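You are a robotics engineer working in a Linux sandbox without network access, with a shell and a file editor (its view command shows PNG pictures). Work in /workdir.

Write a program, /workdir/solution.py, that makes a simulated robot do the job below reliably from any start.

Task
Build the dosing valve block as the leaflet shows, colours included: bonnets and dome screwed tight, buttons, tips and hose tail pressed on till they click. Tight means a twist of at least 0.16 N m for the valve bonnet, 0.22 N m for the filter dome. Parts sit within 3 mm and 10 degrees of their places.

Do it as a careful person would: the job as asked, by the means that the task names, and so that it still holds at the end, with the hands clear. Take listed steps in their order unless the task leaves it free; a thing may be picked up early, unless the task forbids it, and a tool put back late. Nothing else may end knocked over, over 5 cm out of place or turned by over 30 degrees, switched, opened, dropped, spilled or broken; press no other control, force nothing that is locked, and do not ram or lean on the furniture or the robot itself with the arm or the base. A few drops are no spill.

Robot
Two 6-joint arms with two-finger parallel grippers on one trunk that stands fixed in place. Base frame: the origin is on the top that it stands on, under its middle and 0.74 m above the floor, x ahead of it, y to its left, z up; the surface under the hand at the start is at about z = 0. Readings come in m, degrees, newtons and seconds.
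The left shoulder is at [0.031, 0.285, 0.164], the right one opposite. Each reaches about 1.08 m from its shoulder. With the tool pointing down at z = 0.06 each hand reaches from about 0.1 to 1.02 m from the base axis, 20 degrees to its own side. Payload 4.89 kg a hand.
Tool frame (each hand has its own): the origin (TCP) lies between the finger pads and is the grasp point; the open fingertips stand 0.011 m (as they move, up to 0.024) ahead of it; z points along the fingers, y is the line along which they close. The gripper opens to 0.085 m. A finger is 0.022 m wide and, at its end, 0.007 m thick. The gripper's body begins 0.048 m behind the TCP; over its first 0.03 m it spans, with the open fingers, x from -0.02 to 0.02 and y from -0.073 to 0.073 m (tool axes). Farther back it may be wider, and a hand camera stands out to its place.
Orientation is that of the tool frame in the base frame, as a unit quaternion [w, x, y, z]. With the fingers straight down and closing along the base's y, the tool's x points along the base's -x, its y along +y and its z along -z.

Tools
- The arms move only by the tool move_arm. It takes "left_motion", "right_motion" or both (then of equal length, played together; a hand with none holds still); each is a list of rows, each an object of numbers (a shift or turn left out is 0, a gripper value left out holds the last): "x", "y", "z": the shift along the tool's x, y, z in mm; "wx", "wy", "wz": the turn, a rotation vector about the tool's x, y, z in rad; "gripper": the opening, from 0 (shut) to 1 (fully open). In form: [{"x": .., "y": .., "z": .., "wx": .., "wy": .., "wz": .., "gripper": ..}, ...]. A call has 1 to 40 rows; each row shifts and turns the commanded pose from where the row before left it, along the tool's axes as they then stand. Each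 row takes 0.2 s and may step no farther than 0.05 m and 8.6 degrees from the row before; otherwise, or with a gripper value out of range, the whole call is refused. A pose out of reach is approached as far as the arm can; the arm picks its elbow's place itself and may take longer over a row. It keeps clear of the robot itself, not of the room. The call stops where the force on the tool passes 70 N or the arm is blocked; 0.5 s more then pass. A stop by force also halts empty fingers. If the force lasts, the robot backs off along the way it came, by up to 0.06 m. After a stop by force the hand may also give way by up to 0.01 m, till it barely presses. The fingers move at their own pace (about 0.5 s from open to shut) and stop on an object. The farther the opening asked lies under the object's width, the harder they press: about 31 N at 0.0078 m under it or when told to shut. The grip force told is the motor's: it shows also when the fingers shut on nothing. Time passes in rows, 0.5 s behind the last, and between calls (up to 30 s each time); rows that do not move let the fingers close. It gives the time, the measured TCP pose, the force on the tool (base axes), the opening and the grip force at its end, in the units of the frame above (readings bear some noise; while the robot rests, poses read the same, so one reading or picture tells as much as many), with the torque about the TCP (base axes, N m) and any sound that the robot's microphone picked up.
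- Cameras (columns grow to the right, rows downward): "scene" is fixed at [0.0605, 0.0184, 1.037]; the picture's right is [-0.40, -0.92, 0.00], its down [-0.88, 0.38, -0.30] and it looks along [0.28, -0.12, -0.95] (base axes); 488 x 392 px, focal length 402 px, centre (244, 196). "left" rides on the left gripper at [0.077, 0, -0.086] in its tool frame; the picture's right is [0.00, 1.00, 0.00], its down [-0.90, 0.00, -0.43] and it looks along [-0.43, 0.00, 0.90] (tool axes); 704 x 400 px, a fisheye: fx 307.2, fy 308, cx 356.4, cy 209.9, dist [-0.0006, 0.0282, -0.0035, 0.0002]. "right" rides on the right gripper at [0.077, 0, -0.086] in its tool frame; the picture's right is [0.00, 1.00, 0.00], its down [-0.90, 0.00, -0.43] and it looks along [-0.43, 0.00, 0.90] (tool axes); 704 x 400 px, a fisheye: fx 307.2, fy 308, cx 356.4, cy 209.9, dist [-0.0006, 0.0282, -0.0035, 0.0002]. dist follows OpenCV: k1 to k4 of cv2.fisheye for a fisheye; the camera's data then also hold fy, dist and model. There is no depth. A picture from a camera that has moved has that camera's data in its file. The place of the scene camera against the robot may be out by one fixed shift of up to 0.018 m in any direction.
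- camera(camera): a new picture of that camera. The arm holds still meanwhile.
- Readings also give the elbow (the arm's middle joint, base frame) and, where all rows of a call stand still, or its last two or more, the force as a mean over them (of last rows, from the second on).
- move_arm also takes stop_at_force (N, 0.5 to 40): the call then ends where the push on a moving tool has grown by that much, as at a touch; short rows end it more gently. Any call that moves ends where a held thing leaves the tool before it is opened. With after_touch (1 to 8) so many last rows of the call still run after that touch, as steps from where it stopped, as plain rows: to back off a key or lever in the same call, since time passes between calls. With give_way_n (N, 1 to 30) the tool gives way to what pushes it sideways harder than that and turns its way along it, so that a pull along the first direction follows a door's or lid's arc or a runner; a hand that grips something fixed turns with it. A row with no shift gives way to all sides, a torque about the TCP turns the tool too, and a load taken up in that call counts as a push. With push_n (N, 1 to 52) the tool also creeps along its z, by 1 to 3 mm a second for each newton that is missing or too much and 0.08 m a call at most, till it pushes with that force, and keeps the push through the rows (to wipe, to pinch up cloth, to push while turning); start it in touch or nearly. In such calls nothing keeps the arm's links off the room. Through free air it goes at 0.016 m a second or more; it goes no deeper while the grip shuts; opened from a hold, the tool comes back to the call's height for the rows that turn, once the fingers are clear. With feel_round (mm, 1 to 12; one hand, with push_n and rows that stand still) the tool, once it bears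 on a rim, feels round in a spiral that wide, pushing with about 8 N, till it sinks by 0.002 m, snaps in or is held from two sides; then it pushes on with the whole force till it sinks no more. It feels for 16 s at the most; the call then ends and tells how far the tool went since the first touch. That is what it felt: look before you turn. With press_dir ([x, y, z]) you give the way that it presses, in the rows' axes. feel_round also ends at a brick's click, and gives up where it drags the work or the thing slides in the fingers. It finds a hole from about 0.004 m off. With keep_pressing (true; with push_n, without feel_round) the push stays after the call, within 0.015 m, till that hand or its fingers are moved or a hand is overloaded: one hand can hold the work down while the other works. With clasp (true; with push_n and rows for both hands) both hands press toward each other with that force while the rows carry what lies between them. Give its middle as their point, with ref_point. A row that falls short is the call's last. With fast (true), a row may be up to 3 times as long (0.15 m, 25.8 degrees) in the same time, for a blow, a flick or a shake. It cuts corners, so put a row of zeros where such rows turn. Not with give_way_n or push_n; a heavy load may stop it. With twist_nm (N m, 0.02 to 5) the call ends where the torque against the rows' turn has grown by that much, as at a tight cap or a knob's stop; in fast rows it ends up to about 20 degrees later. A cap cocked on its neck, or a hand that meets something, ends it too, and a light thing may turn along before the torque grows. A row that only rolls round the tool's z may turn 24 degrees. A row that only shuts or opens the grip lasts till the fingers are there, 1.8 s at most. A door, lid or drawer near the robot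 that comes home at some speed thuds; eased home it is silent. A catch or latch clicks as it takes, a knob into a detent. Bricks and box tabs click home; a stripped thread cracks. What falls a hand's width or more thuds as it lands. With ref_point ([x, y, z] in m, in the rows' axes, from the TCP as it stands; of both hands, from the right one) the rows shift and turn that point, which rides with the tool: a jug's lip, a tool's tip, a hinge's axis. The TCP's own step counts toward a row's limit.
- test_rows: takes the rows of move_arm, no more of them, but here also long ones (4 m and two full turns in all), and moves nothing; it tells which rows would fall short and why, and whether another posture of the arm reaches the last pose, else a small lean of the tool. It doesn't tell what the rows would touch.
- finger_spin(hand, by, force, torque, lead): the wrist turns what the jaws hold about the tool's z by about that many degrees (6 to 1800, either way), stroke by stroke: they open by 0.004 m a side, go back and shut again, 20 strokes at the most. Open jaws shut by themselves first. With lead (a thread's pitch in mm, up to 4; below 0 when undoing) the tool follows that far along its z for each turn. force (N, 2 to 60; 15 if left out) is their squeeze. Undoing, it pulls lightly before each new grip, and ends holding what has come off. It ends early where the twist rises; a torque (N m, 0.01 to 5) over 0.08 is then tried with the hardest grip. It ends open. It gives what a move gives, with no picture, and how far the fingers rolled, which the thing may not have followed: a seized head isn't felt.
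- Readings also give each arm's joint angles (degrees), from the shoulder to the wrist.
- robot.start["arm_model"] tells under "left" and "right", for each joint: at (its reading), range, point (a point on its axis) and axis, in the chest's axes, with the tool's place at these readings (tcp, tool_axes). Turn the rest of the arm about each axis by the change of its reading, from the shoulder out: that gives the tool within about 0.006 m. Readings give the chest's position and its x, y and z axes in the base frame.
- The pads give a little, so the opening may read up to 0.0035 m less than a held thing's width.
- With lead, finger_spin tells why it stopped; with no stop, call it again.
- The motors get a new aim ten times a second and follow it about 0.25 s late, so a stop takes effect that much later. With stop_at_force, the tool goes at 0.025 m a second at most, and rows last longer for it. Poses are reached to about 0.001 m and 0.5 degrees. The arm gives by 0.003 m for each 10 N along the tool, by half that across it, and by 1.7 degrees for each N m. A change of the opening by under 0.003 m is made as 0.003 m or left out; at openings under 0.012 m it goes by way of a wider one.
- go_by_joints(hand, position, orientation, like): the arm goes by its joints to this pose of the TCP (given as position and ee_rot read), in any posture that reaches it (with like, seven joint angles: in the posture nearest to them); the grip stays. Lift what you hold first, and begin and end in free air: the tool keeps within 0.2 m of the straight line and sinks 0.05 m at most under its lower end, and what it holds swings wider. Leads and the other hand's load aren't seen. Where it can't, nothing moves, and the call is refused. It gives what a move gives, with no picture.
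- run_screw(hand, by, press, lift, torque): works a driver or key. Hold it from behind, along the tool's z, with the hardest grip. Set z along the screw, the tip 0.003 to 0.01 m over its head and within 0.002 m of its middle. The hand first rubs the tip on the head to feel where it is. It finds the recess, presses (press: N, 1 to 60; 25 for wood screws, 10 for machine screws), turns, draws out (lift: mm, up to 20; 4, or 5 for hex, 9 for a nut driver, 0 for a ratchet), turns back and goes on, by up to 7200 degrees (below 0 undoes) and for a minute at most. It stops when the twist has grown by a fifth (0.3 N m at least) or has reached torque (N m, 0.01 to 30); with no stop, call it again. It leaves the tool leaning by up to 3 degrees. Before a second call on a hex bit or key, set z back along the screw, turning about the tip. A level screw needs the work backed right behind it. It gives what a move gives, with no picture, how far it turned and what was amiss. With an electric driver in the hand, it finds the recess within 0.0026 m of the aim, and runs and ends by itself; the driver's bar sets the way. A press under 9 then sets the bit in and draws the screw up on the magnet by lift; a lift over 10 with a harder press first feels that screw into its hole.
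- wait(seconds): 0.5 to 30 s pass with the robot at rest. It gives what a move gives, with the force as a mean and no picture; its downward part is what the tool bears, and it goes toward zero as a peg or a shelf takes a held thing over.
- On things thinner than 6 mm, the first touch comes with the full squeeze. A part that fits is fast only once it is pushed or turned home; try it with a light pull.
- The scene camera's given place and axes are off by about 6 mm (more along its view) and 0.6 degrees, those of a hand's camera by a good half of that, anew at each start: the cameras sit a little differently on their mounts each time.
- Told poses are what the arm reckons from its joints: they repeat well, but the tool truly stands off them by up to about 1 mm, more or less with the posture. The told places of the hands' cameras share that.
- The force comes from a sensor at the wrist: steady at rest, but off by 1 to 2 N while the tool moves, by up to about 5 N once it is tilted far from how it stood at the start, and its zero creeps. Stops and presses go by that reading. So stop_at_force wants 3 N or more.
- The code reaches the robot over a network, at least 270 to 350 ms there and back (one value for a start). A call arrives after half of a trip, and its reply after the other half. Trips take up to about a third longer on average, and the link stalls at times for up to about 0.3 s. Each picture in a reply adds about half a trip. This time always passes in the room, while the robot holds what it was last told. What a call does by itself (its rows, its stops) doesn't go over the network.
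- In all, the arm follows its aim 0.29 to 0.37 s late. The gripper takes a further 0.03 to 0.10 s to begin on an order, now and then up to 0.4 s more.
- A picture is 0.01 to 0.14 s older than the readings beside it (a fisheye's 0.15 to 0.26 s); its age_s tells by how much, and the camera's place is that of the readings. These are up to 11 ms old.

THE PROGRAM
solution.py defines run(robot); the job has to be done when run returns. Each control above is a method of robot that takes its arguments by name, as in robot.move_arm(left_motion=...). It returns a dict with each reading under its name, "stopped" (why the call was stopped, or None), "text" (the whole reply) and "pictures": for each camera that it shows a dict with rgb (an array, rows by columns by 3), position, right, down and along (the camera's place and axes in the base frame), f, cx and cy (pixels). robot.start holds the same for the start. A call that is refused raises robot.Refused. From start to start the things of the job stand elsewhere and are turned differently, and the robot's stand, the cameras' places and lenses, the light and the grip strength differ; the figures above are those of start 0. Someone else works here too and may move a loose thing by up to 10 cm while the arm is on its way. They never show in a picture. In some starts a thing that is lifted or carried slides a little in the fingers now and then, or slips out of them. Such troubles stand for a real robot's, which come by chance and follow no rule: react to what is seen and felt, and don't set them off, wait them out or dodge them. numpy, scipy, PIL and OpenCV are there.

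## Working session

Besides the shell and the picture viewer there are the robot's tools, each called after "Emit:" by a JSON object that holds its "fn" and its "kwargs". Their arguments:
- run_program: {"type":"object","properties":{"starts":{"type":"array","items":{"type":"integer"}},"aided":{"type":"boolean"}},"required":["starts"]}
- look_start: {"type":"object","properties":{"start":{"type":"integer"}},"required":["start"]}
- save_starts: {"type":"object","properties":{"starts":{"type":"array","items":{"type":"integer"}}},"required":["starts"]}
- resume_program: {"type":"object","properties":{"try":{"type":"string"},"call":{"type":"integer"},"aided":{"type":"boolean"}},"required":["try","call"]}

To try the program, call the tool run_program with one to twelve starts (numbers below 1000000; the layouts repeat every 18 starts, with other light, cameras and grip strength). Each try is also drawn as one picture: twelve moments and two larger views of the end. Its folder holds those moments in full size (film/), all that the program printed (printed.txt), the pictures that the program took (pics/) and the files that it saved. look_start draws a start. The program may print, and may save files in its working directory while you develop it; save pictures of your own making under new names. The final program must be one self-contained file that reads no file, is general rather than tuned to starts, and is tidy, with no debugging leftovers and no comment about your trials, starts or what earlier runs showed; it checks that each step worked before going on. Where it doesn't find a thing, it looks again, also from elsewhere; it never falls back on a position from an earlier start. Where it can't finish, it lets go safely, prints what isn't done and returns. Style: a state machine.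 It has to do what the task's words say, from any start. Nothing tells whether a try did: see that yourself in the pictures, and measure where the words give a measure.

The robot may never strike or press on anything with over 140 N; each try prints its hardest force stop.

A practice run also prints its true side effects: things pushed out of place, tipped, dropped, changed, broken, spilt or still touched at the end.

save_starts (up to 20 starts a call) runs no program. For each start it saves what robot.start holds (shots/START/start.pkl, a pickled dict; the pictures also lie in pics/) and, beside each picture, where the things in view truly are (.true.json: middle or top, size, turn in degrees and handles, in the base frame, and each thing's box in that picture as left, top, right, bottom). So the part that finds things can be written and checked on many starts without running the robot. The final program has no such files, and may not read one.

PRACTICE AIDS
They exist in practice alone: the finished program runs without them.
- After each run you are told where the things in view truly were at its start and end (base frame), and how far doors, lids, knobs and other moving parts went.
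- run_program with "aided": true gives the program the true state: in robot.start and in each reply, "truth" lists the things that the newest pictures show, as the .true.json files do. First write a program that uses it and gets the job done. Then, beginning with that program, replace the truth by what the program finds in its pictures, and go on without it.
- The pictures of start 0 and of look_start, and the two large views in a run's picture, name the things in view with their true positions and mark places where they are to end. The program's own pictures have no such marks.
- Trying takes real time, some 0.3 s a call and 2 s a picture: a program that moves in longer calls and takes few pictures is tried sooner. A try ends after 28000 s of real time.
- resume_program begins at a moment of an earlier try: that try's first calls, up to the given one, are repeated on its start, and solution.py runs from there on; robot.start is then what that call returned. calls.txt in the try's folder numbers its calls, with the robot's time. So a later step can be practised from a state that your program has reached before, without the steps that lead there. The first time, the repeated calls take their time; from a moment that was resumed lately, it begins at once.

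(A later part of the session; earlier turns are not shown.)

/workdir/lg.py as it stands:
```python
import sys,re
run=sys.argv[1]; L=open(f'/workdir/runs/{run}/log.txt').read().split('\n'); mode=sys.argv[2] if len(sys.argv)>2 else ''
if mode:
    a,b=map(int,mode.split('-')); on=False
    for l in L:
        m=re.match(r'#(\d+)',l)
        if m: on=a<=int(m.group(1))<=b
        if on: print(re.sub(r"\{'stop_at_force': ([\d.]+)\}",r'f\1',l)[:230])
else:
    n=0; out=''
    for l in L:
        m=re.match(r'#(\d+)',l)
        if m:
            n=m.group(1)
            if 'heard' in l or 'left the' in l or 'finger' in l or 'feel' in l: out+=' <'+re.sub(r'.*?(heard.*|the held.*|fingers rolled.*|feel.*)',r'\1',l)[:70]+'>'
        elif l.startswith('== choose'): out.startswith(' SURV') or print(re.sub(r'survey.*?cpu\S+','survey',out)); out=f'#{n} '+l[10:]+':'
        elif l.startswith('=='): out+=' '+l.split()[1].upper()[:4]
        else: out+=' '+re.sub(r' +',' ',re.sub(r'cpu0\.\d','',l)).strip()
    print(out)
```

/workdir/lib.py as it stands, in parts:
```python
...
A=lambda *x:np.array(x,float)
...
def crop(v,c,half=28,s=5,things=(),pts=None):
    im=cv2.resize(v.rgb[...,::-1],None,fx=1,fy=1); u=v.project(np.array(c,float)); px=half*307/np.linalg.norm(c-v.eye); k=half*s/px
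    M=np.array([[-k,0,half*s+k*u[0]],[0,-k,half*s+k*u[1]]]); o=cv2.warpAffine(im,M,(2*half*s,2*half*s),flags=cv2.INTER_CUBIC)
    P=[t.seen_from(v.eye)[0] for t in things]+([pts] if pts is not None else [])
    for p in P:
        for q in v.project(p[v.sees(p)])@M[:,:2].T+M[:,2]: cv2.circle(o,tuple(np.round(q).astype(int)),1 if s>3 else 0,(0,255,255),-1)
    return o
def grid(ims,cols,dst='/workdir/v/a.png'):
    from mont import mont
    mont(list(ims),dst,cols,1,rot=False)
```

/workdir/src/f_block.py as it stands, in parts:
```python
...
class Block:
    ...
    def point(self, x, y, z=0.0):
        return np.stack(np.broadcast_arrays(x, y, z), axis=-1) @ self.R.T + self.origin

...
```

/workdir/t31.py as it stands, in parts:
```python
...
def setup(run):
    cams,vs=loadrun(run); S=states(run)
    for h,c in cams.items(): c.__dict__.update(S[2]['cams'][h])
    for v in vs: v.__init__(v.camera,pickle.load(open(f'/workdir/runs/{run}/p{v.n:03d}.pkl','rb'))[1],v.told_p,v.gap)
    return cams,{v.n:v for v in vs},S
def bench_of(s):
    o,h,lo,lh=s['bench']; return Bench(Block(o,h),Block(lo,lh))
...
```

Emit:
{"fn": "run_program", "kwargs": {"starts": [43,47,49,50,42,41,44,46,40,36,38,45], "aided": true}}

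```text
start 43: the program ran to its end; ended at 1531 s after 609 calls; force stops 0; side effects: none; picture: runs/015_start43/film.png
truly, at the start (base frame, m): valve seat middle [0.255, 0.115, 0.016], turned -90.0 degrees; blue valve stem middle [0.444, -0.094, 0.045], turned -158.0 degrees; valve spring middle [0.427, 0.132, 0.019], turned -105.0 degrees; white nozzle middle [0.311, 0.147, 0.027], turned 21.0 degrees; valve seat middle [0.276, -0.277, 0.016], turned -179.0 degrees; red valve stem middle [0.415, -0.305, 0.045], turned -90.0 degrees; valve spring middle [0.415, -0.375, 0.019], turned -90.0 degrees; black nozzle middle [0.335, -0.305, 0.027], turned -90.0 degrees; inlet filter middle [0.151, -0.163, 0.03], turned 172.0 degrees; bowl gasket middle [0.205, -0.165, 0.019], turned -90.0 degrees; valve bonnet middle [0.498, 0.149, 0.019], turned -64.0 degrees; blue valve button middle [0.225, 0.205, 0.017], turned -90.0 degrees; valve bonnet middle [0.315, -0.395, 0.035], turned -90.0 degrees; red valve button middle [0.225, -0.395, 0.017], turned -90.0 degrees; purple metering tip middle [0.131, -0.119, 0.007], turned -158.0 degrees; filter dome middle [0.385, 0.255, 0.037], turned -90.0 degrees
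truly, at the end (base frame, m): blue valve stem middle [0.374, -0.095, 0.079], turned -158.0 degrees; white nozzle middle [0.322, -0.094, 0.044], turned 26.0 degrees; black nozzle middle [0.322, -0.185, 0.044], turned -90.0 degrees; inlet filter middle [0.374, -0.005, 0.074], turned 172.0 degrees; bowl gasket middle [0.374, -0.004, 0.045], turned -15.0 degrees; valve bonnet middle [0.374, -0.185, 0.071], turned -6.0 degrees; blue valve button middle [0.374, -0.095, 0.114], turned -78.0 degrees; yellow metering tip middle [0.322, -0.094, 0.066], turned -67.0 degrees; valve bonnet middle [0.374, -0.095, 0.071], turned -82.0 degrees; red valve button middle [0.374, -0.185, 0.114], turned -97.0 degrees; purple metering tip middle [0.322, -0.185, 0.066], turned -24.0 degrees; filter dome middle [0.374, -0.005, 0.076], turned -99.0 degrees; hose tail middle [0.322, -0.005, 0.054], turned -90.0 degrees; orange team shirt middle [0.354, -0.657, 0.05], its own corners (two of the hem, then the upper outer ends) [[0.436, -0.678, 0.002], [0.402, -0.662, 0.001], [0.452, -0.565, 0.011], [0.42, -0.613, 0.001]], the middle of its top edge [0.337, -0.672, 0.1], 12% lying open; table football ball middle [0.335, 0.355, 0.022], turned 90.0 degrees
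done 18 t1530 cpu89 5:lost 5:search 7:inspect 7:search 16:lost 16:search 17:plan 17:shove

start 47: the program ran to its end; ended at 1461 s after 584 calls; force stops 0; side effects: none; picture: runs/015_start47/film.png
truly, at the start (base frame, m): valve seat middle [0.305, 0.115, 0.016], turned -90.0 degrees; blue valve stem middle [0.415, 0.084, 0.045], turned -55.0 degrees; valve spring middle [0.489, 0.135, 0.019], turned 37.0 degrees; white nozzle middle [0.542, 0.199, 0.018], turned -31.0 degrees; valve seat middle [0.276, -0.342, 0.016], turned -36.0 degrees; red valve stem middle [0.465, -0.305, 0.045], turned -90.0 degrees; valve spring middle [0.465, -0.375, 0.019], turned -90.0 degrees; black nozzle middle [0.385, -0.305, 0.027], turned -90.0 degrees; inlet filter middle [0.173, -0.166, 0.01], turned 91.0 degrees; bowl gasket middle [0.255, -0.165, 0.019], turned -90.0 degrees; valve bonnet middle [0.381, 0.147, 0.029], turned 1.0 degrees; blue valve button middle [0.275, 0.205, 0.017], turned -90.0 degrees; yellow metering tip middle [0.255, 0.045, 0.026], turned -90.0 degrees; valve bonnet middle [0.365, -0.395, 0.035], turned -90.0 degrees; red valve button middle [0.275, -0.395, 0.017], turned -90.0 degrees; purple metering tip middle [0.185, -0.22, 0.008], turned 166.0 degrees
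truly, at the end (base frame, m): blue valve stem middle [0.425, -0.096, 0.079], turned -56.0 degrees; white nozzle middle [0.373, -0.095, 0.044], turned -30.0 degrees; black nozzle middle [0.373, -0.185, 0.044], turned -90.0 degrees; inlet filter middle [0.425, -0.006, 0.074], turned 126.0 degrees; bowl gasket middle [0.426, -0.005, 0.045], turned -20.0 degrees; valve bonnet middle [0.424, -0.185, 0.071], turned -160.0 degrees; blue valve button middle [0.425, -0.096, 0.114], turned -90.0 degrees; yellow metering tip middle [0.373, -0.094, 0.066], turned -90.0 degrees; valve bonnet middle [0.425, -0.095, 0.071], turned -83.0 degrees; red valve button middle [0.424, -0.185, 0.114], turned -90.0 degrees; purple metering tip middle [0.373, -0.185, 0.066], turned -152.0 degrees; filter dome middle [0.425, -0.005, 0.076], turned -98.0 degrees; hose tail middle [0.373, -0.005, 0.054], turned -90.0 degrees; orange team shirt middle [0.404, -0.657, 0.05], its own corners (two of the hem, then the upper outer ends) [[0.486, -0.678, 0.002], [0.452, -0.662, 0.001], [0.502, -0.565, 0.011], [0.47, -0.613, 0.001]], the middle of its top edge [0.387, -0.672, 0.1], 12% lying open; table football ball middle [0.385, 0.355, 0.022], turned 90.0 degrees
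done 18 t1460 cpu81 17:plan 17:shove 17:plan 17:shove

start 49: the program ran to its end; ended at 1315 s after 541 calls; force stops 0; side effects: none; picture: runs/015_start49/film.png
truly, at the start (base frame, m): valve seat middle [0.255, 0.115, 0.016], turned -90.0 degrees; blue valve stem middle [0.442, -0.076, 0.045], turned 150.0 degrees; valve spring middle [0.436, 0.197, 0.019], turned 61.0 degrees; white nozzle middle [0.31, 0.092, 0.027], turned 144.0 degrees; valve seat middle [0.278, -0.336, 0.016], turned -155.0 degrees; red valve stem middle [0.415, -0.305, 0.045], turned -90.0 degrees; valve spring middle [0.415, -0.375, 0.019], turned -90.0 degrees; black nozzle middle [0.335, -0.305, 0.027], turned -90.0 degrees; inlet filter middle [0.268, -0.083, 0.03], turned 158.0 degrees; bowl gasket middle [0.205, -0.165, 0.019], turned -90.0 degrees; valve bonnet middle [0.34, 0.178, 0.029], turned 35.0 degrees; blue valve button middle [0.225, 0.205, 0.017], turned -90.0 degrees; yellow metering tip middle [0.205, 0.045, 0.026], turned -90.0 degrees; valve bonnet middle [0.315, -0.395, 0.035], turned -90.0 degrees; red valve button middle [0.225, -0.395, 0.017], turned -90.0 degrees; filter dome middle [0.385, 0.255, 0.037], turned -90.0 degrees
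truly, at the end (base frame, m): blue valve stem middle [0.374, -0.095, 0.079], turned 150.0 degrees; white nozzle middle [0.323, -0.095, 0.044], turned 144.0 degrees; black nozzle middle [0.323, -0.185, 0.044], turned -91.0 degrees; inlet filter middle [0.375, -0.005, 0.074], turned 157.0 degrees; bowl gasket middle [0.374, -0.004, 0.045], turned -16.0 degrees; valve bonnet middle [0.374, -0.185, 0.071], turned -69.0 degrees; blue valve button middle [0.374, -0.095, 0.114], turned -90.0 degrees; yellow metering tip middle [0.323, -0.095, 0.066], turned -90.0 degrees; valve bonnet middle [0.374, -0.095, 0.071], turned -82.0 degrees; red valve button middle [0.374, -0.184, 0.114], turned -90.0 degrees; purple metering tip middle [0.055, -0.329, 0.007], turned 80.0 degrees; filter dome middle [0.374, -0.005, 0.076], turned -102.0 degrees; hose tail middle [0.322, -0.005, 0.054], turned -90.0 degrees; dosing kit board middle [0.3, -0.095, 0.011], turned -90.0 degrees; valve block middle [0.354, -0.095, 0.035], turned -90.0 degrees; table football ball middle [0.335, 0.355, 0.022], turned 90.0 degrees
e 35, in run
    sb=job.tries['setback']; t0=time.process_time(); state=state()
                                                           ~~~~~^^
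  File "SRC", line 1745, in search
  File "solution.py", line 12, in g
    t0=time.process_time(); r=f(s,*a,**k); log('   ',name,fmt(s,a,r),'cpu%.1f'%(time.process_time()-t0)); return r
                              ~^^^^^^^^^^
  File "SRC", line 1134, in survey
  File "SRC", line 783, in clutter
AttributeError: 'float' object has no attribute 'clip'

done 17 t1311 cpu123 17:approach 17:plan 17:shove 17:plan 17:shove 17:plan 17:shove 17:plan 17:shove 17:plan 17:shove 17:plan 17:shove 17:inspect

start 50: the program ran to its end; ended at 670 s after 199 calls; force stops 0; side effects: none; picture: runs/015_start50/film.png
truly, at the start (base frame, m): valve seat middle [0.305, 0.115, 0.016], turned -90.0 degrees; blue valve stem middle [0.529, 0.151, 0.036], turned 79.0 degrees; valve spring middle [0.368, 0.126, 0.019], turned -114.0 degrees; white nozzle middle [0.537, 0.193, 0.018], turned -99.0 degrees; valve seat middle [0.25, -0.103, 0.016], turned 55.0 degrees; red valve stem middle [0.465, -0.305, 0.045], turned -90.0 degrees; valve spring middle [0.465, -0.375, 0.019], turned -90.0 degrees; black nozzle middle [0.385, -0.305, 0.027], turned -90.0 degrees; inlet filter middle [0.152, -0.201, 0.021], turned 78.0 degrees; bowl gasket middle [0.255, -0.165, 0.019], turned -90.0 degrees; valve bonnet middle [0.428, 0.106, 0.028], turned -37.0 degrees; blue valve button middle [0.275, 0.205, 0.017], turned -90.0 degrees; yellow metering tip middle [0.255, 0.045, 0.026], turned -90.0 degrees; valve bonnet middle [0.365, -0.395, 0.035], turned -90.0 degrees; red valve button middle [0.275, -0.395, 0.017], turned -90.0 degrees; purple metering tip middle [0.183, -0.267, 0.007], turned -65.0 degrees
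truly, at the end (base frame, m): valve seat middle [0.305, 0.115, 0.016], turned -90.0 degrees; blue valve stem middle [0.529, 0.151, 0.036], turned 79.0 degrees; valve spring middle [0.368, 0.126, 0.019], turned -114.0 degrees; white nozzle middle [0.537, 0.193, 0.018], turned -99.0 degrees; valve seat middle [0.25, -0.103, 0.016], turned 55.0 degrees; red valve stem middle [0.465, -0.305, 0.045], turned -90.0 degrees; valve spring middle [0.465, -0.375, 0.019], turned -90.0 degrees; black nozzle middle [0.385, -0.305, 0.027], turned -90.0 degrees; inlet filter middle [0.152, -0.201, 0.021], turned 78.0 degrees; bowl gasket middle [0.419, -0.005, 0.059], turned 0.0 degrees; valve bonnet middle [0.428, 0.105, 0.028], turned -37.0 degrees; blue valve button middle [0.275, 0.205, 0.017], turned -90.0 degrees; yellow metering tip middle [0.255, 0.045, 0.026], turned -90.0 degrees; valve bonnet middle [0.365, -0.395, 0.035], turned -90.0 degrees; red valve button middle [0.275, -0.395, 0.017], turned -90.0 degrees; purple metering tip middle [0.183, -0.267, 0.007], turned -65.0 degrees
Not done: gasket (left), seat (middle), seat (right), filter (left), blue stem (middle), red stem (right), spring (middle), spring (right), dome (left), bonnet (middle), bonnet (right), blue button (middle), red button (right), white nozzle (middle), black nozzle (right), hose tail (left), yellow tip (middle), purple tip (right)
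done 0 t670 cpu318 0:check 0:check 0:check 0:check 0:plan 0:shove 0:plan 0:shove 0:plan 0:shove 0:plan 0:shove 0:plan 0:shove

start 42: the program ran to its end; ended at 1168 s after 464 calls; force stops 0; side effects: none; picture: runs/015_start42/film.png
truly, at the start (base frame, m): valve seat middle [0.305, 0.115, 0.016], turned -90.0 degrees; blue valve stem middle [0.425, 0.205, 0.045], turned -175.0 degrees; valve spring middle [0.355, 0.148, 0.019], turned 92.0 degrees; white nozzle middle [0.487, 0.145, 0.027], turned -90.0 degrees; valve seat middle [0.188, -0.317, 0.012], turned -170.0 degrees; red valve stem middle [0.465, -0.305, 0.045], turned -90.0 degrees; valve spring middle [0.465, -0.375, 0.019], turned -90.0 degrees; black nozzle middle [0.385, -0.305, 0.027], turned -90.0 degrees; inlet filter middle [0.319, -0.264, 0.03], turned -73.0 degrees; bowl gasket middle [0.255, -0.165, 0.019], turned -90.0 degrees; valve bonnet middle [0.442, 0.097, 0.029], turned -51.0 degrees; blue valve button middle [0.275, 0.205, 0.017], turned -90.0 degrees; yellow metering tip middle [0.255, 0.045, 0.026], turned -90.0 degrees; valve bonnet middle [0.365, -0.395, 0.035], turned -90.0 degrees; red valve button middle [0.275, -0.395, 0.017], turned -90.0 degrees; purple metering tip middle [0.169, -0.264, 0.007], turned 21.0 degrees
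truly, at the end (base frame, m): blue valve stem middle [0.424, -0.095, 0.079], turned -175.0 degrees; white nozzle middle [0.373, -0.095, 0.044], turned -89.0 degrees; black nozzle middle [0.372, -0.185, 0.044], turned -91.0 degrees; inlet filter middle [0.425, -0.005, 0.074], turned -73.0 degrees; bowl gasket middle [0.425, -0.005, 0.045], turned -15.0 degrees; valve bonnet middle [0.424, -0.185, 0.071], turned 56.0 degrees; blue valve button middle [0.424, -0.095, 0.114], turned -90.0 degrees; yellow metering tip middle [0.255, 0.045, 0.026], turned -90.0 degrees; valve bonnet middle [0.424, -0.095, 0.071], turned -81.0 degrees; red valve button middle [0.424, -0.185, 0.114], turned -90.0 degrees; purple metering tip middle [0.169, -0.264, 0.007], turned 21.0 degrees; filter dome middle [0.424, -0.005, 0.076], turned -100.0 degrees; hose tail middle [0.385, -0.007, 0.057], turned -77.0 degrees; orange team shirt middle [0.404, -0.657, 0.05], its own corners (two of the hem, then the upper outer ends) [[0.486, -0.678, 0.002], [0.452, -0.662, 0.001], [0.502, -0.565, 0.011], [0.47, -0.613, 0.001]], the middle of its top edge [0.387, -0.672, 0.1], 12% lying open
Not done: hose tail (left), yellow tip (middle), purple tip (right)
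done 15 t1168 cpu40 2:inspect 2:search 15:insert 15:insert

start 41: the program ran to its end; ended at 1559 s after 665 calls; force stops 0; side effects: none; picture: runs/015_start41/film.png
truly, at the start (base frame, m): valve seat middle [0.305, 0.115, 0.016], turned -90.0 degrees; blue valve stem middle [0.491, -0.075, 0.045], turned 40.0 degrees; valve spring middle [0.497, 0.083, 0.019], turned -153.0 degrees; white nozzle middle [0.419, 0.206, 0.027], turned 165.0 degrees; valve seat middle [0.196, -0.22, 0.016], turned 63.0 degrees; red valve stem middle [0.465, -0.305, 0.045], turned -90.0 degrees; valve spring middle [0.465, -0.375, 0.019], turned -90.0 degrees; black nozzle middle [0.385, -0.305, 0.027], turned -90.0 degrees; inlet filter middle [0.321, -0.235, 0.03], turned -167.0 degrees; bowl gasket middle [0.255, -0.165, 0.019], turned -90.0 degrees; valve bonnet middle [0.553, 0.174, 0.02], turned -123.0 degrees; blue valve button middle [0.275, 0.205, 0.017], turned -90.0 degrees; yellow metering tip middle [0.255, 0.045, 0.026], turned -90.0 degrees; valve bonnet middle [0.365, -0.395, 0.035], turned -90.0 degrees; red valve button middle [0.275, -0.395, 0.017], turned -90.0 degrees; purple metering tip middle [0.179, -0.138, 0.007], turned 138.0 degrees
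truly, at the end (base frame, m): blue valve stem middle [0.424, -0.095, 0.079], turned 41.0 degrees; white nozzle middle [0.373, -0.095, 0.044], turned 165.0 degrees; black nozzle middle [0.373, -0.186, 0.044], turned -90.0 degrees; inlet filter middle [0.425, -0.005, 0.074], turned -167.0 degrees; bowl gasket middle [0.424, -0.005, 0.045], turned -164.0 degrees; valve bonnet middle [0.425, -0.185, 0.071], turned 79.0 degrees; blue valve button middle [0.424, -0.095, 0.114], turned -90.0 degrees; yellow metering tip middle [0.373, -0.095, 0.066], turned -90.0 degrees; valve bonnet middle [0.424, -0.095, 0.071], turned -82.0 degrees; red valve button middle [0.424, -0.185, 0.114], turned -90.0 degrees; purple metering tip middle [0.373, -0.186, 0.066], turned -95.0 degrees; filter dome middle [0.424, -0.005, 0.076], turned -119.0 degrees; hose tail middle [0.372, -0.005, 0.054], turned -90.0 degrees; orange team shirt middle [0.404, -0.657, 0.05], its own corners (two of the hem, then the upper outer ends) [[0.486, -0.678, 0.002], [0.452, -0.662, 0.001], [0.502, -0.565, 0.011], [0.47, -0.613, 0.001]], the middle of its top edge [0.387, -0.672, 0.1], 12% lying open; table football ball middle [0.385, 0.355, 0.022], turned 90.0 degrees
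done 18 t1559 cpu121 2:pick 2:inspect 2:search 7:inspect 7:search 7:search 7:inspect 7:search 7:search 7:inspect 7:search

start 44: the program ran to its end; ended at 1456 s after 620 calls; force stops 0; side effects: none; picture: runs/015_start44/film.png
truly, at the start (base frame, m): valve seat middle [0.255, 0.215, 0.016], turned -90.0 degrees; blue valve stem middle [0.361, 0.198, 0.045], turned 32.0 degrees; valve spring middle [0.316, 0.262, 0.019], turned -109.0 degrees; white nozzle middle [0.32, 0.188, 0.027], turned -16.0 degrees; valve seat middle [0.266, 0.009, 0.016], turned -17.0 degrees; red valve stem middle [0.415, -0.205, 0.045], turned -90.0 degrees; valve spring middle [0.415, -0.275, 0.019], turned -90.0 degrees; black nozzle middle [0.335, -0.205, 0.027], turned -90.0 degrees; inlet filter middle [0.266, -0.09, 0.03], turned 26.0 degrees; bowl gasket middle [0.205, -0.065, 0.019], turned -90.0 degrees; valve bonnet middle [0.456, 0.244, 0.028], turned -63.0 degrees; blue valve button middle [0.225, 0.305, 0.017], turned -90.0 degrees; yellow metering tip middle [0.205, 0.145, 0.026], turned -90.0 degrees; valve bonnet middle [0.315, -0.295, 0.035], turned -90.0 degrees; red valve button middle [0.225, -0.295, 0.017], turned -90.0 degrees; purple metering tip middle [0.128, -0.037, 0.007], turned -13.0 degrees
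truly, at the end (base frame, m): blue valve stem middle [0.374, 0.005, 0.079], turned 33.0 degrees; white nozzle middle [0.323, 0.005, 0.044], turned -16.0 degrees; red valve stem middle [0.375, -0.085, 0.079], turned -90.0 degrees; black nozzle middle [0.322, -0.085, 0.044], turned -90.0 degrees; inlet filter middle [0.375, 0.095, 0.074], turned 26.0 degrees; bowl gasket middle [0.375, 0.095, 0.045], turned -15.0 degrees; valve bonnet middle [0.374, -0.085, 0.071], turned -65.0 degrees; blue valve button middle [0.374, 0.005, 0.114], turned -75.0 degrees; yellow metering tip middle [0.323, 0.005, 0.066], turned -90.0 degrees; valve bonnet middle [0.374, 0.005, 0.071], turned -81.0 degrees; red valve button middle [0.375, -0.085, 0.114], turned -90.0 degrees; purple metering tip middle [0.322, -0.085, 0.066], turned 152.0 degrees; filter dome middle [0.375, 0.095, 0.076], turned -97.0 degrees; hose tail middle [0.323, 0.095, 0.054], turned -90.0 degrees; orange team shirt middle [0.354, -0.557, 0.05], its own corners (two of the hem, then the upper outer ends) [[0.436, -0.578, 0.002], [0.402, -0.562, 0.001], [0.452, -0.465, 0.011], [0.42, -0.513, 0.001]], the middle of its top edge [0.337, -0.572, 0.1], 12% lying open; table football ball middle [0.335, 0.455, 0.022], turned 90.0 degrees
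done 18 t1456 cpu45 2:check 2:check 2:check 2:check 2:check 2:check 2:check 8:check

start 46: the program ran to its end; ended at 1298 s after 500 calls; force stops 0; side effects: none; picture: runs/015_start46/film.png
truly, at the start (base frame, m): valve seat middle [0.305, 0.215, 0.016], turned -90.0 degrees; blue valve stem middle [0.492, 0.086, 0.045], turned -128.0 degrees; valve spring middle [0.372, 0.196, 0.019], turned -159.0 degrees; white nozzle middle [0.555, 0.3, 0.018], turned 137.0 degrees; valve seat middle [0.124, -0.217, 0.007], turned -159.0 degrees; red valve stem middle [0.465, -0.205, 0.045], turned -90.0 degrees; valve spring middle [0.465, -0.275, 0.019], turned -90.0 degrees; black nozzle middle [0.385, -0.205, 0.027], turned -90.0 degrees; inlet filter middle [0.245, -0.239, 0.03], turned 87.0 degrees; bowl gasket middle [0.255, -0.065, 0.019], turned -90.0 degrees; valve bonnet middle [0.402, 0.276, 0.029], turned -124.0 degrees; blue valve button middle [0.275, 0.305, 0.017], turned -90.0 degrees; yellow metering tip middle [0.255, 0.145, 0.026], turned -90.0 degrees; valve bonnet middle [0.365, -0.295, 0.035], turned -90.0 degrees; red valve button middle [0.275, -0.295, 0.017], turned -90.0 degrees; purple metering tip middle [0.232, -0.172, 0.016], turned 110.0 degrees
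truly, at the end (base frame, m): blue valve stem middle [0.424, 0.006, 0.079], turned -128.0 degrees; white nozzle middle [0.371, 0.005, 0.044], turned 137.0 degrees; black nozzle middle [0.372, -0.084, 0.044], turned -90.0 degrees; inlet filter middle [0.423, 0.095, 0.074], turned 87.0 degrees; bowl gasket middle [0.423, 0.096, 0.045], turned -15.0 degrees; valve bonnet middle [0.424, -0.085, 0.071], turned 139.0 degrees; blue valve button middle [0.424, 0.006, 0.114], turned -90.0 degrees; yellow metering tip middle [0.371, 0.005, 0.066], turned -90.0 degrees; valve bonnet middle [0.423, 0.005, 0.071], turned -82.0 degrees; red valve button middle [0.423, -0.084, 0.114], turned -90.0 degrees; purple metering tip middle [0.372, -0.084, 0.066], turned -172.0 degrees; filter dome middle [0.423, 0.095, 0.076], turned -81.0 degrees; hose tail middle [0.371, 0.095, 0.054], turned -90.0 degrees; orange team shirt middle [0.404, -0.557, 0.05], its own corners (two of the hem, then the upper outer ends) [[0.486, -0.578, 0.002], [0.452, -0.562, 0.001], [0.502, -0.465, 0.011], [0.47, -0.513, 0.001]], the middle of its top edge [0.387, -0.572, 0.1], 12% lying open; table football ball middle [0.385, 0.455, 0.022], turned 90.0 degrees
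done 18 t1298 cpu44 8:approach

start 40: the program ran to its end; ended at 1548 s after 642 calls; force stops 0; side effects: none; picture: runs/015_start40/film.png
truly, at the start (base frame, m): valve seat middle [0.305, 0.215, 0.016], turned -90.0 degrees; blue valve stem middle [0.355, 0.226, 0.045], turned 158.0 degrees; valve spring middle [0.463, 0.27, 0.019], turned -105.0 degrees; white nozzle middle [0.426, 0.229, 0.027], turned 38.0 degrees; valve seat middle [0.135, -0.209, 0.007], turned 128.0 degrees; red valve stem middle [0.465, -0.205, 0.045], turned -90.0 degrees; valve spring middle [0.465, -0.275, 0.019], turned -90.0 degrees; black nozzle middle [0.385, -0.205, 0.027], turned -90.0 degrees; inlet filter middle [0.168, -0.042, 0.021], turned 160.0 degrees; bowl gasket middle [0.255, -0.065, 0.019], turned -90.0 degrees; valve bonnet middle [0.553, 0.309, 0.02], turned 13.0 degrees; blue valve button middle [0.275, 0.305, 0.017], turned -90.0 degrees; yellow metering tip middle [0.255, 0.145, 0.026], turned -90.0 degrees; valve bonnet middle [0.365, -0.295, 0.035], turned -90.0 degrees; red valve button middle [0.275, -0.295, 0.017], turned -90.0 degrees; purple metering tip middle [0.223, -0.208, 0.016], turned -118.0 degrees
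truly, at the end (base frame, m): blue valve stem middle [0.424, 0.004, 0.079], turned 158.0 degrees; white nozzle middle [0.372, 0.005, 0.044], turned 37.0 degrees; black nozzle middle [0.372, -0.085, 0.044], turned -91.0 degrees; inlet filter middle [0.425, 0.095, 0.074], turned 145.0 degrees; bowl gasket middle [0.424, 0.095, 0.045], turned -14.0 degrees; valve bonnet middle [0.424, -0.085, 0.071], turned 17.0 degrees; blue valve button middle [0.424, 0.004, 0.114], turned -90.0 degrees; yellow metering tip middle [0.372, 0.005, 0.066], turned -97.0 degrees; valve bonnet middle [0.424, 0.005, 0.071], turned -82.0 degrees; red valve button middle [0.424, -0.085, 0.114], turned -90.0 degrees; purple metering tip middle [0.372, -0.085, 0.066], turned 152.0 degrees; filter dome middle [0.424, 0.095, 0.076], turned -100.0 degrees; hose tail middle [0.372, 0.095, 0.054], turned -90.0 degrees; orange team shirt middle [0.404, -0.557, 0.05], its own corners (two of the hem, then the upper outer ends) [[0.486, -0.578, 0.002], [0.452, -0.562, 0.001], [0.502, -0.465, 0.011], [0.47, -0.513, 0.001]], the middle of its top edge [0.387, -0.572, 0.1], 12% lying open; table football ball middle [0.389, 0.456, 0.022], turned 107.0 degrees
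done 18 t1547 cpu102 8:check 10:inspect 10:search 10:inspect 10:search 10:search 10:inspect 10:search 10:search

start 36: the program ran to its end; ended at 454 s after 256 calls; force stops 0; side effects: none; picture: runs/015_start36/film.png
truly, at the start (base frame, m): valve seat middle [0.305, 0.115, 0.016], turned -90.0 degrees; blue valve stem middle [0.431, 0.095, 0.045], turned -94.0 degrees; valve spring middle [0.494, -0.081, 0.019], turned 122.0 degrees; white nozzle middle [0.4, 0.136, 0.027], turned 38.0 degrees; valve seat middle [0.146, -0.242, 0.007], turned 100.0 degrees; red valve stem middle [0.465, -0.305, 0.045], turned -90.0 degrees; valve spring middle [0.465, -0.375, 0.019], turned -90.0 degrees; black nozzle middle [0.385, -0.305, 0.027], turned -90.0 degrees; inlet filter middle [0.175, -0.181, 0.021], turned -30.0 degrees; bowl gasket middle [0.255, -0.165, 0.019], turned -90.0 degrees; valve bonnet middle [0.358, 0.195, 0.029], turned 26.0 degrees; blue valve button middle [0.275, 0.205, 0.017], turned -90.0 degrees; yellow metering tip middle [0.255, 0.045, 0.026], turned -90.0 degrees; valve bonnet middle [0.365, -0.395, 0.035], turned -90.0 degrees; red valve button middle [0.275, -0.395, 0.017], turned -90.0 degrees; purple metering tip middle [0.291, -0.231, 0.016], turned 75.0 degrees
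truly, at the end (base frame, m): valve seat middle [0.305, 0.115, 0.016], turned -90.0 degrees; blue valve stem middle [0.431, 0.095, 0.045], turned -94.0 degrees; valve spring middle [0.494, -0.081, 0.019], turned 122.0 degrees; white nozzle middle [0.4, 0.136, 0.027], turned 38.0 degrees; valve seat middle [0.146, -0.242, 0.007], turned 100.0 degrees; red valve stem middle [0.465, -0.305, 0.045], turned -90.0 degrees; valve spring middle [0.465, -0.375, 0.019], turned -90.0 degrees; black nozzle middle [0.385, -0.305, 0.027], turned -90.0 degrees; inlet filter middle [0.175, -0.181, 0.021], turned -30.0 degrees; bowl gasket middle [0.417, -0.003, 0.059], turned -9.0 degrees; valve bonnet middle [0.347, 0.217, 0.029], turned 118.0 degrees; blue valve button middle [0.275, 0.205, 0.017], turned -90.0 degrees; yellow metering tip middle [0.255, 0.045, 0.026], turned -90.0 degrees; valve bonnet middle [0.365, -0.395, 0.035], turned -90.0 degrees; red valve button middle [0.275, -0.395, 0.017], turned -90.0 degrees; purple metering tip middle [0.29, -0.231, 0.016], turned 164.0 degrees
Not done: gasket (left), seat (middle), seat (right), filter (left), blue stem (middle), red stem (right), spring (middle), spring (right), dome (left), bonnet (middle), bonnet (right), blue button (middle), red button (right), white nozzle (middle), black nozzle (right), hose tail (left), yellow tip (middle), purple tip (right)
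done 0 t454 cpu58 0:check 0:check 0:check 0:check 0:search 0:search 0:search 0:search 0:search

start 38: the program ran to its end; ended at 1217 s after 498 calls; force stops 0; side effects: none; picture: runs/015_start38/film.png
truly, at the start (base frame, m): valve seat middle [0.305, 0.115, 0.016], turned -90.0 degrees; blue valve stem middle [0.46, 0.17, 0.045], turned -134.0 degrees; valve spring middle [0.538, 0.14, 0.01], turned -32.0 degrees; white nozzle middle [0.392, 0.171, 0.027], turned 62.0 degrees; valve seat middle [0.288, -0.099, 0.016], turned 6.0 degrees; red valve stem middle [0.465, -0.305, 0.045], turned -90.0 degrees; valve spring middle [0.465, -0.375, 0.019], turned -90.0 degrees; black nozzle middle [0.385, -0.305, 0.027], turned -90.0 degrees; inlet filter middle [0.134, -0.162, 0.021], turned 63.0 degrees; bowl gasket middle [0.255, -0.165, 0.019], turned -90.0 degrees; valve bonnet middle [0.598, 0.165, 0.02], turned 146.0 degrees; blue valve button middle [0.275, 0.205, 0.017], turned -90.0 degrees; yellow metering tip middle [0.255, 0.045, 0.026], turned -90.0 degrees; valve bonnet middle [0.365, -0.395, 0.035], turned -90.0 degrees; red valve button middle [0.275, -0.395, 0.017], turned -90.0 degrees; purple metering tip middle [0.334, -0.341, 0.016], turned 3.0 degrees
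truly, at the end (base frame, m): blue valve stem middle [0.424, -0.095, 0.079], turned -134.0 degrees; white nozzle middle [0.372, -0.096, 0.044], turned 63.0 degrees; black nozzle middle [0.372, -0.185, 0.044], turned -81.0 degrees; inlet filter middle [0.424, -0.006, 0.074], turned 64.0 degrees; bowl gasket middle [0.424, -0.005, 0.045], turned -15.0 degrees; valve bonnet middle [0.424, -0.185, 0.071], turned 157.0 degrees; blue valve button middle [0.424, -0.095, 0.114], turned -90.0 degrees; yellow metering tip middle [0.372, -0.096, 0.066], turned -90.0 degrees; valve bonnet middle [0.424, -0.095, 0.071], turned -81.0 degrees; red valve button middle [0.423, -0.185, 0.114], turned -90.0 degrees; purple metering tip middle [0.372, -0.185, 0.066], turned -171.0 degrees; filter dome middle [0.424, -0.005, 0.076], turned -101.0 degrees; hose tail middle [0.372, -0.005, 0.054], turned -90.0 degrees; orange team shirt middle [0.404, -0.657, 0.05], its own corners (two of the hem, then the upper outer ends) [[0.486, -0.678, 0.002], [0.452, -0.662, 0.001], [0.502, -0.565, 0.011], [0.47, -0.613, 0.001]], the middle of its top edge [0.387, -0.672, 0.1], 12% lying open; table football ball middle [0.385, 0.355, 0.022], turned 90.0 degrees
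done 18 t1217 cpu45 17:approach

start 45: the program ran to its end; ended at 1266 s after 500 calls; force stops 0; side effects: none; picture: runs/015_start45/film.png
truly, at the start (base frame, m): valve seat middle [0.305, 0.115, 0.016], turned -90.0 degrees; blue valve stem middle [0.497, -0.194, 0.045], turned -14.0 degrees; valve spring middle [0.422, 0.093, 0.019], turned 51.0 degrees; white nozzle middle [0.547, 0.18, 0.011], turned -72.0 degrees; valve seat middle [0.213, -0.098, 0.016], turned -53.0 degrees; red valve stem middle [0.465, -0.305, 0.045], turned -90.0 degrees; valve spring middle [0.465, -0.375, 0.019], turned -90.0 degrees; black nozzle middle [0.385, -0.305, 0.027], turned -90.0 degrees; inlet filter middle [0.243, -0.3, 0.03], turned -85.0 degrees; bowl gasket middle [0.255, -0.165, 0.019], turned -90.0 degrees; valve bonnet middle [0.406, 0.156, 0.029], turned -69.0 degrees; blue valve button middle [0.275, 0.205, 0.017], turned -90.0 degrees; yellow metering tip middle [0.255, 0.045, 0.026], turned -90.0 degrees; valve bonnet middle [0.365, -0.395, 0.035], turned -90.0 degrees; red valve button middle [0.275, -0.395, 0.017], turned -90.0 degrees; purple metering tip middle [0.161, -0.209, 0.007], turned -137.0 degrees
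truly, at the end (base frame, m): blue valve stem middle [0.424, -0.095, 0.079], turned -14.0 degrees; white nozzle middle [0.373, -0.095, 0.044], turned -66.0 degrees; black nozzle middle [0.372, -0.185, 0.044], turned -89.0 degrees; inlet filter middle [0.425, -0.005, 0.074], turned -115.0 degrees; bowl gasket middle [0.425, -0.005, 0.045], turned -165.0 degrees; valve bonnet middle [0.424, -0.185, 0.071], turned -2.0 degrees; blue valve button middle [0.424, -0.095, 0.114], turned -89.0 degrees; yellow metering tip middle [0.373, -0.095, 0.066], turned -90.0 degrees; valve bonnet middle [0.424, -0.095, 0.071], turned -82.0 degrees; red valve button middle [0.424, -0.185, 0.114], turned -90.0 degrees; purple metering tip middle [0.372, -0.184, 0.066], turned 176.0 degrees; filter dome middle [0.424, -0.005, 0.076], turned -103.0 degrees; hose tail middle [0.372, -0.005, 0.054], turned -90.0 degrees; orange team shirt middle [0.404, -0.657, 0.05], its own corners (two of the hem, then the upper outer ends) [[0.486, -0.678, 0.002], [0.452, -0.662, 0.001], [0.502, -0.565, 0.011], [0.47, -0.613, 0.001]], the middle of its top edge [0.387, -0.672, 0.1], 12% lying open; table football ball middle [0.385, 0.355, 0.022], turned 90.0 degrees
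done 18 t1266 cpu57
```

```bash
cd /workdir; python lg.py 015_start50 48-84 | grep -v "survey\|^      " | sed 's/head pan.*//' | cut -c1-150; echo; python lg.py 015_start36 56-80 | grep -v "survey\|^      " | sed 's/head pan.*//' | cut -c1-150
```

```text
#49 181/88s move_a r [ 390.7 -128.5  110.2] F [0.3 0.3 0.7] Tz 0.02 g 84.9/0   
#51 190/93s move_a r [416.1 -93.1 209.8] F [ 0.2  0.  -0.7] Tz 0.00 g 84.9/0   
== choose gasket (left) 
== plan gasket (left) 
     right [ 270.5 -161.    41. ] h-75 t0.0 open 21 > [425.   11.7  87. ] h0 t0.0  cpu0.0
== approach gasket (left) 
#53 240/116s move_a r [ 270.2 -160.2   85.6] F [ 0.8 -0.2  0.6] Tz -0.01 g 22.0/0   
#55 pic 23 0 approach
    follow orange gasket [ 254.9 -165.3   17.8] l0.0 h47 s1.36 d[ 0.6  0.  -0. ] snug 0.70 cpu0.0
== pick gasket (left) 
#56 248/121s move_a r [ 271.3 -160.2   41.1] F [0.8 0.1 1. ] Tz 0.01 g 22.0/0 f4.5  
#57 251/122s move_a r [ 271.3 -160.2   41.1] F [ 1.  -0.3  0.5] Tz 0.00 g 8.4/8   
#58 256/124s move_a r [ 270.7 -160.9   85.7] F [ 0.   0.4 -0.6] Tz -0.01 g 8.4/8   
== carry gasket (left) 
#60 268/129s move_a r [425.1  12.  109.4] F [ 1.1 -0.2  0.7] Tz 0.00 g 8.4/8   
== aim gasket (left) 
#61 pic 24 0 aim
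    in_hand gasket d[-0.4 -0.1 -0.2] turn[ 0.1 -0.1  0. ] s1.18 snug 0.38 cpu0.0
    block_now [425.22 -94.96  42.82] 0.01 snug 0.80 cpu0.0
== insert gasket (left) 
#62 278/133s move_a r [424.   11.8  91.5] F [-0.1 -0.3  0.1] Tz 0.01 g 8.4/8 f4.5  
#63 282/134s move_a r [424.   12.   85.1] F [ 0.5 -0.5  0.6] Tz 0.00 g 8.4/8 f4.5 stopped in row 4 (right hand): TOUCH 
#64 287/136s move_a r [424.   12.   85.1] F [ 0.3 -0.4 -0.3] Tz -0.01 g 16.7/0   
#65 289/138s move_a r [424.5  11.5 135.5] F [ 0.6 -0.1 -0.6] Tz -0.01 g 16.7/0   
== tamp gasket (left) {'insert': 1}
#67 293/140s move_a r [424.9  -4.6 104.4] F [0.3 0.  0.2] Tz 0.00 g 22.9/0   
#68 299/143s move_a r [425.7  -5.   89.9] F [ 1.3 -0.1  1.5] Tz 0.02 g 23.2/0 f6 stopped in row 8 (right hand): TOUCH 
#69 303/144s move_a r [424.8  -5.5  92.9] F [ 0.9  0.2 -0.4] Tz -0.01 g 34.1/0   
#70 308/146s move_a r [425.2  -3.2  87.9] F [-1.2  7.2  5.5] Tz -0.17 g 33.2/11 f10 stopped in row 6 (right hand): TOUCH 
#71 314/148s move_a r [425.1  -4.3 123. ] F [-0.3  0.8 -0.3] Tz -0.01 g 33.5/0   
#73 321/153s move_a r [425.7  -5.2 104.3] F [0.3 0.9 0.4] Tz 0.00 g 23.6/0   
#74 329/155s move_a r [425.5  -6.1  89.7] F [0.5 0.1 1.6] Tz 0.01 g 23.6/0 f6 stopped in row 7 (right hand): TOUCH 
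#75 335/157s move_a r [425.2  -4.5  93. ] F [0.4 0.4 0.3] Tz -0.01 g 33.5/0   
#76 346/160s move_a r [424.9  -4.3  75.5] F [ 0.2 -0.8  8. ] Tz 0.02 g 34.1/1 f10  
#77 351/162s move_a r [425.   -4.8 103.2] F [ 1.1 -0.2 -0.6] Tz -0.01 g 33.5/0   
== check gasket (left) {'insert': 1, 'press': 1}
#79 357/167s move_a r [411.8  -5.3  88.8] F [ 0.1  0.1 -0.1] Tz 0.08 g 84.9/0   
#80 pic 25 0 check
    in_place gasket (left) [-0.  -0.2  5.9] lean 0.9 s0.81 snug 0.27 cpu0.0
== check gasket (left) {'insert': 1, 'press': 1, 'check': 1, 'setback': 1}
#82 364/169s move_a r [411.8  -5.3  89. ] F [-0.4 -0.1 -0.1] Tz 0.08 g 84.9/0   
#83 pic 26 0 check

#56 260/120s move_a r [ 270.8 -160.4   41.6] F [0.1 0.  0.3] Tz 0.02 g 21.3/0 f4.5  
#57 264/122s move_a r [ 270.8 -160.3   41.6] F [0.1 0.2 0.6] Tz 0.01 g 8.4/24   
#58 268/124s move_a r [ 270.7 -160.7   86.1] F [0.4 0.  0. ] Tz -0.01 g 8.4/25   
== carry gasket (left) 
#60 279/130s move_a r [425.   11.1 108.5] F [0.1 0.  0.7] Tz 0.01 g 8.4/24   
== aim gasket (left) 
#61 pic 24 0 aim
    in_hand gasket d[ 0.3 -0.   0.1] turn[ 0.   0.1 -0. ] s1.15 snug 0.44 cpu0.0
    block_now [425.15 -95.63  43.03] 0.05 snug 0.86 cpu0.0
== insert gasket (left) 
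#62 289/133s move_a r [424.8  10.8  90.6] F [ 0.  -0.2  0.6] Tz 0.02 g 8.4/24 f4.5  
#63 293/134s move_a r [424.   11.2  87.7] F [0.6 0.1 1. ] Tz 0.03 g 8.4/24 f4.5 stopped in row 3 (right hand): TOUCH 
#64 298/136s move_a r [424.   11.2  87.6] F [-0.1 -0.3  0.3] Tz 0.01 g 17.6/0   
#65 303/138s move_a r [425.   11.9 137.7] F [ 0.  -0.3 -0.4] Tz -0.01 g 17.6/0   
== tamp gasket (left) {'insert': 1}
#67 306/141s move_a r [425.1  -6.3 105. ] F [ 0.  -0.2  0.6] Tz 0.01 g 23.5/0   
#68 311/143s move_a r [425.4  -5.9  89.8] F [ 0.3 -0.1  0.6] Tz 0.00 g 23.5/0 f6 stopped in row 8 (right hand): TOUCH 
#69 315/145s move_a r [424.8  -6.   93.2] F [ 0.1 -0.1 -0.5] Tz -0.01 g 33.6/0   
#70 320/147s move_a r [425.1  -5.3  88.6] F [ 0.4 -0.4  1.8] Tz 0.01 g 33.9/0 f10 stopped in row 6 (right hand): TOUCH 
#71 325/149s move_a r [424.   -5.3 123.6] F [ 0.3  0.3 -0.3] Tz 0.00 g 33.6/0   
#73 333/154s move_a r [425.1  -5.2 104.2] F [ 0.5 -0.1  0.7] Tz 0.01 g 23.5/0   
#74 338/156s move_a r [425.1  -5.5  89.7] F [0.8 0.2 1.3] Tz 0.01 g 23.5/0 f6 stopped in row 8 (right hand): TOUCH 
#75 344/158s move_a r [424.9  -5.5  92.5] F [ 0.3 -0.2  0.1] Tz 0.00 g 33.6/0   
#76 353/161s move_a r [424.8  -5.7  73.2] F [0.  0.  3.1] Tz 0.01 g 33.6/0 f10  
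#77 358/163s move_a r [425.1  -5.8 107. ] F [ 0.2 -0.1 -0.2] Tz 0.00 g 33.6/0   
== check gasket (left) {'insert': 1, 'press': 1}
#79 364/167s move_a r [411.8  -5.8  89.2] F [-0.3 -1.6  0.4] Tz 0.10 g 85.1/0   
#80 pic 25 0 check
    in_place gasket (left) [-0.  -0.1  2.8] lean 1.0 s0.83 snug 0.25 cpu0.0
== check gasket (left) {'insert': 1, 'press': 1, 'check': 1, 'setback': 1}
```

```bash
cd /workdir && cat > t44.py <<'E'
from t31 import *
ims=[]
for run,ids in (('015_start50',(24,25,27,28,29,33)),('015_start36',(24,25,27,28,29,33))):
    cams,V,S=setup(run); b=bench_of(S[2]).block
    for n in ids:
        ims.append(crop(V[n],b.point(0,90,10),42,3)); print(n,V[n].tag,[(np.round(1000*A(*t['centre'])).tolist(),t.get('tilt'),t['yaw'],t.get('foot_top_z')) for t in V[n].truth if 'gasket' in t['name']])
grid(ims,6)
E
python t44.py; for k in 50 36; do python lg.py 015_start$k 84-150 | grep "move_a.* f\(6\|10\)\|in_place\|== [^c]" | sed 's/head pan.*//;s/stopped in row.*/TOUCH/' | cut -c1-110 | head -24; done
```

```text
24 0 aim [([425.0, -5.0, 88.0], 1, -15.0, [0.085, 0.091])]
25 0 check [([422.0, -6.0, 58.0], 33, -15.0, [0.041, 0.076])]
27 0 check [([422.0, -6.0, 58.0], 33, -15.0, [0.041, 0.076])]
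28 0 check [([422.0, -6.0, 58.0], 33, -15.0, [0.041, 0.076])]
29 0 check [([422.0, -8.0, 59.0], 40, -13.0, [0.037, 0.08])]
33 0 check [([419.0, -5.0, 59.0], 42, 0.0, [0.043, 0.076])]
24 0 aim [([425.0, -5.0, 85.0], 4, -16.0, [0.081, 0.089])]
25 0 check [([421.0, -5.0, 58.0], 37, -29.0, [0.039, 0.077])]
27 0 check [([421.0, -5.0, 58.0], 37, -29.0, [0.039, 0.077])]
28 0 check [([421.0, -5.0, 58.0], 37, -29.0, [0.039, 0.077])]
29 0 check [([421.0, -3.0, 59.0], 41, 3.0, [0.039, 0.078])]
33 0 check [([417.0, -3.0, 59.0], 39, -9.0, [0.042, 0.075])]
    in_place gasket (left) [0.  0.1 5.8] lean 1.4 s0.65 snug 0.26 cpu0.1
== tamp gasket (left) {'insert': 1, 'press': 1, 'check': 2, 'setback': 2}
#92 397/183s move_a r [425.8  -5.4  93.7] F [ 1.  -0.2  0.1] Tz 0.01 g 23.2/0 f6 TOUCH
#94 406/188s move_a r [424.8  -5.3  72.6] F [0.7 0.1 2.8] Tz -0.01 g 34.1/1 f10  
    in_place gasket (left) [-0.1 -0.6  3.4] lean 0.6 s0.40 snug 0.22 cpu0.1
== tamp gasket (left) {'insert': 1, 'press': 2, 'check': 3, 'setback': 3}
#107 446/208s move_a r [426.5  -4.9  92.5] F [ 0.9  0.5 -0.1] Tz 0.01 g 23.2/0 f6 TOUCH
#109 457/213s move_a r [424.5  -4.8  74.1] F [ 0.  -0.1  4.7] Tz 0.02 g 33.5/1 f10  
    in_place gasket (left) [ 0.  -0.1  2.4] lean 1.2 s0.49 snug 0.28 cpu0.1
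== plan gasket (left) {'insert': 1, 'press': 3, 'check': 4, 'setback': 4}
== shove gasket (left) {'insert': 1, 'press': 3, 'check': 4, 'setback': 5}
== inspect gasket (left) {'insert': 1, 'press': 3, 'check': 4, 'setback': 5}
== plan gasket (left) {'insert': 1, 'press': 3, 'check': 4, 'setback': 5}
== shove gasket (left) {'insert': 1, 'press': 3, 'check': 4, 'setback': 6}
== inspect gasket (left) {'insert': 1, 'press': 3, 'check': 4, 'setback': 6}
== plan gasket (left) {'insert': 1, 'press': 3, 'check': 4, 'setback': 6}
== shove gasket (left) {'insert': 1, 'press': 3, 'check': 4, 'setback': 7}
== inspect gasket (left) {'insert': 1, 'press': 3, 'check': 4, 'setback': 7}
== plan gasket (left) {'insert': 1, 'press': 3, 'check': 4, 'setback': 7}
== shove gasket (left) {'insert': 1, 'press': 3, 'check': 4, 'setback': 8}
== inspect gasket (left) {'insert': 1, 'press': 3, 'check': 4, 'setback': 8}
    in_place gasket (left) [ 0.  -0.4  2.7] lean 1.0 s0.64 snug 0.24 cpu0.1
== tamp gasket (left) {'insert': 1, 'press': 1, 'check': 2, 'setback': 2}
#92 400/184s move_a r [425.4  -5.2  94.1] F [ 0.6 -0.1  0.4] Tz -0.01 g 23.2/0 f6 TOUCH
#94 413/188s move_a r [425.4  -6.   80.9] F [-0.1  0.7  2.4] Tz 0.01 g 33.3/0 f10 TOUCH
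#98 435/197s move_a r [425.8  -5.7  93.1] F [ 0.   0.1 -0.1] Tz 0.00 g 23.2/0 f6 TOUCH
#100 449/202s move_a r [424.8  -5.3  74.2] F [-1.9  1.2  5.8] Tz 0.05 g 33.6/2 f10  
    in_place gasket (left) [-0.   0.1  3. ] lean 0.5 s0.52 snug 0.21 cpu0.1
== tamp gasket (left) {'insert': 1, 'press': 2, 'check': 3, 'setback': 3}
#113 496/223s move_a r [424.6  -6.3  86.4] F [-0.3  0.1  0.4] Tz 0.00 g 23.2/0 f6 TOUCH
#115 507/228s move_a r [425.4  -5.6  77.4] F [-0.7  0.5  2.5] Tz 0.00 g 33.3/1 f10 TOUCH
#119 523/237s move_a r [425.5  -5.8  93.6] F [-0.1  0.1  0.4] Tz 0.01 g 23.2/0 f6 TOUCH
#121 532/240s move_a r [425.8  -5.8  89.1] F [ 0.4 -0.7  1.5] Tz 0.00 g 33.6/2 f10 TOUCH
    in_place gasket (left) None cpu0.1
== search gasket (left) {'insert': 1, 'press': 3, 'check': 4, 'setback': 4}
== search gasket (left) {'insert': 1, 'press': 3, 'check': 4, 'setback': 4, 'search': 1}
```

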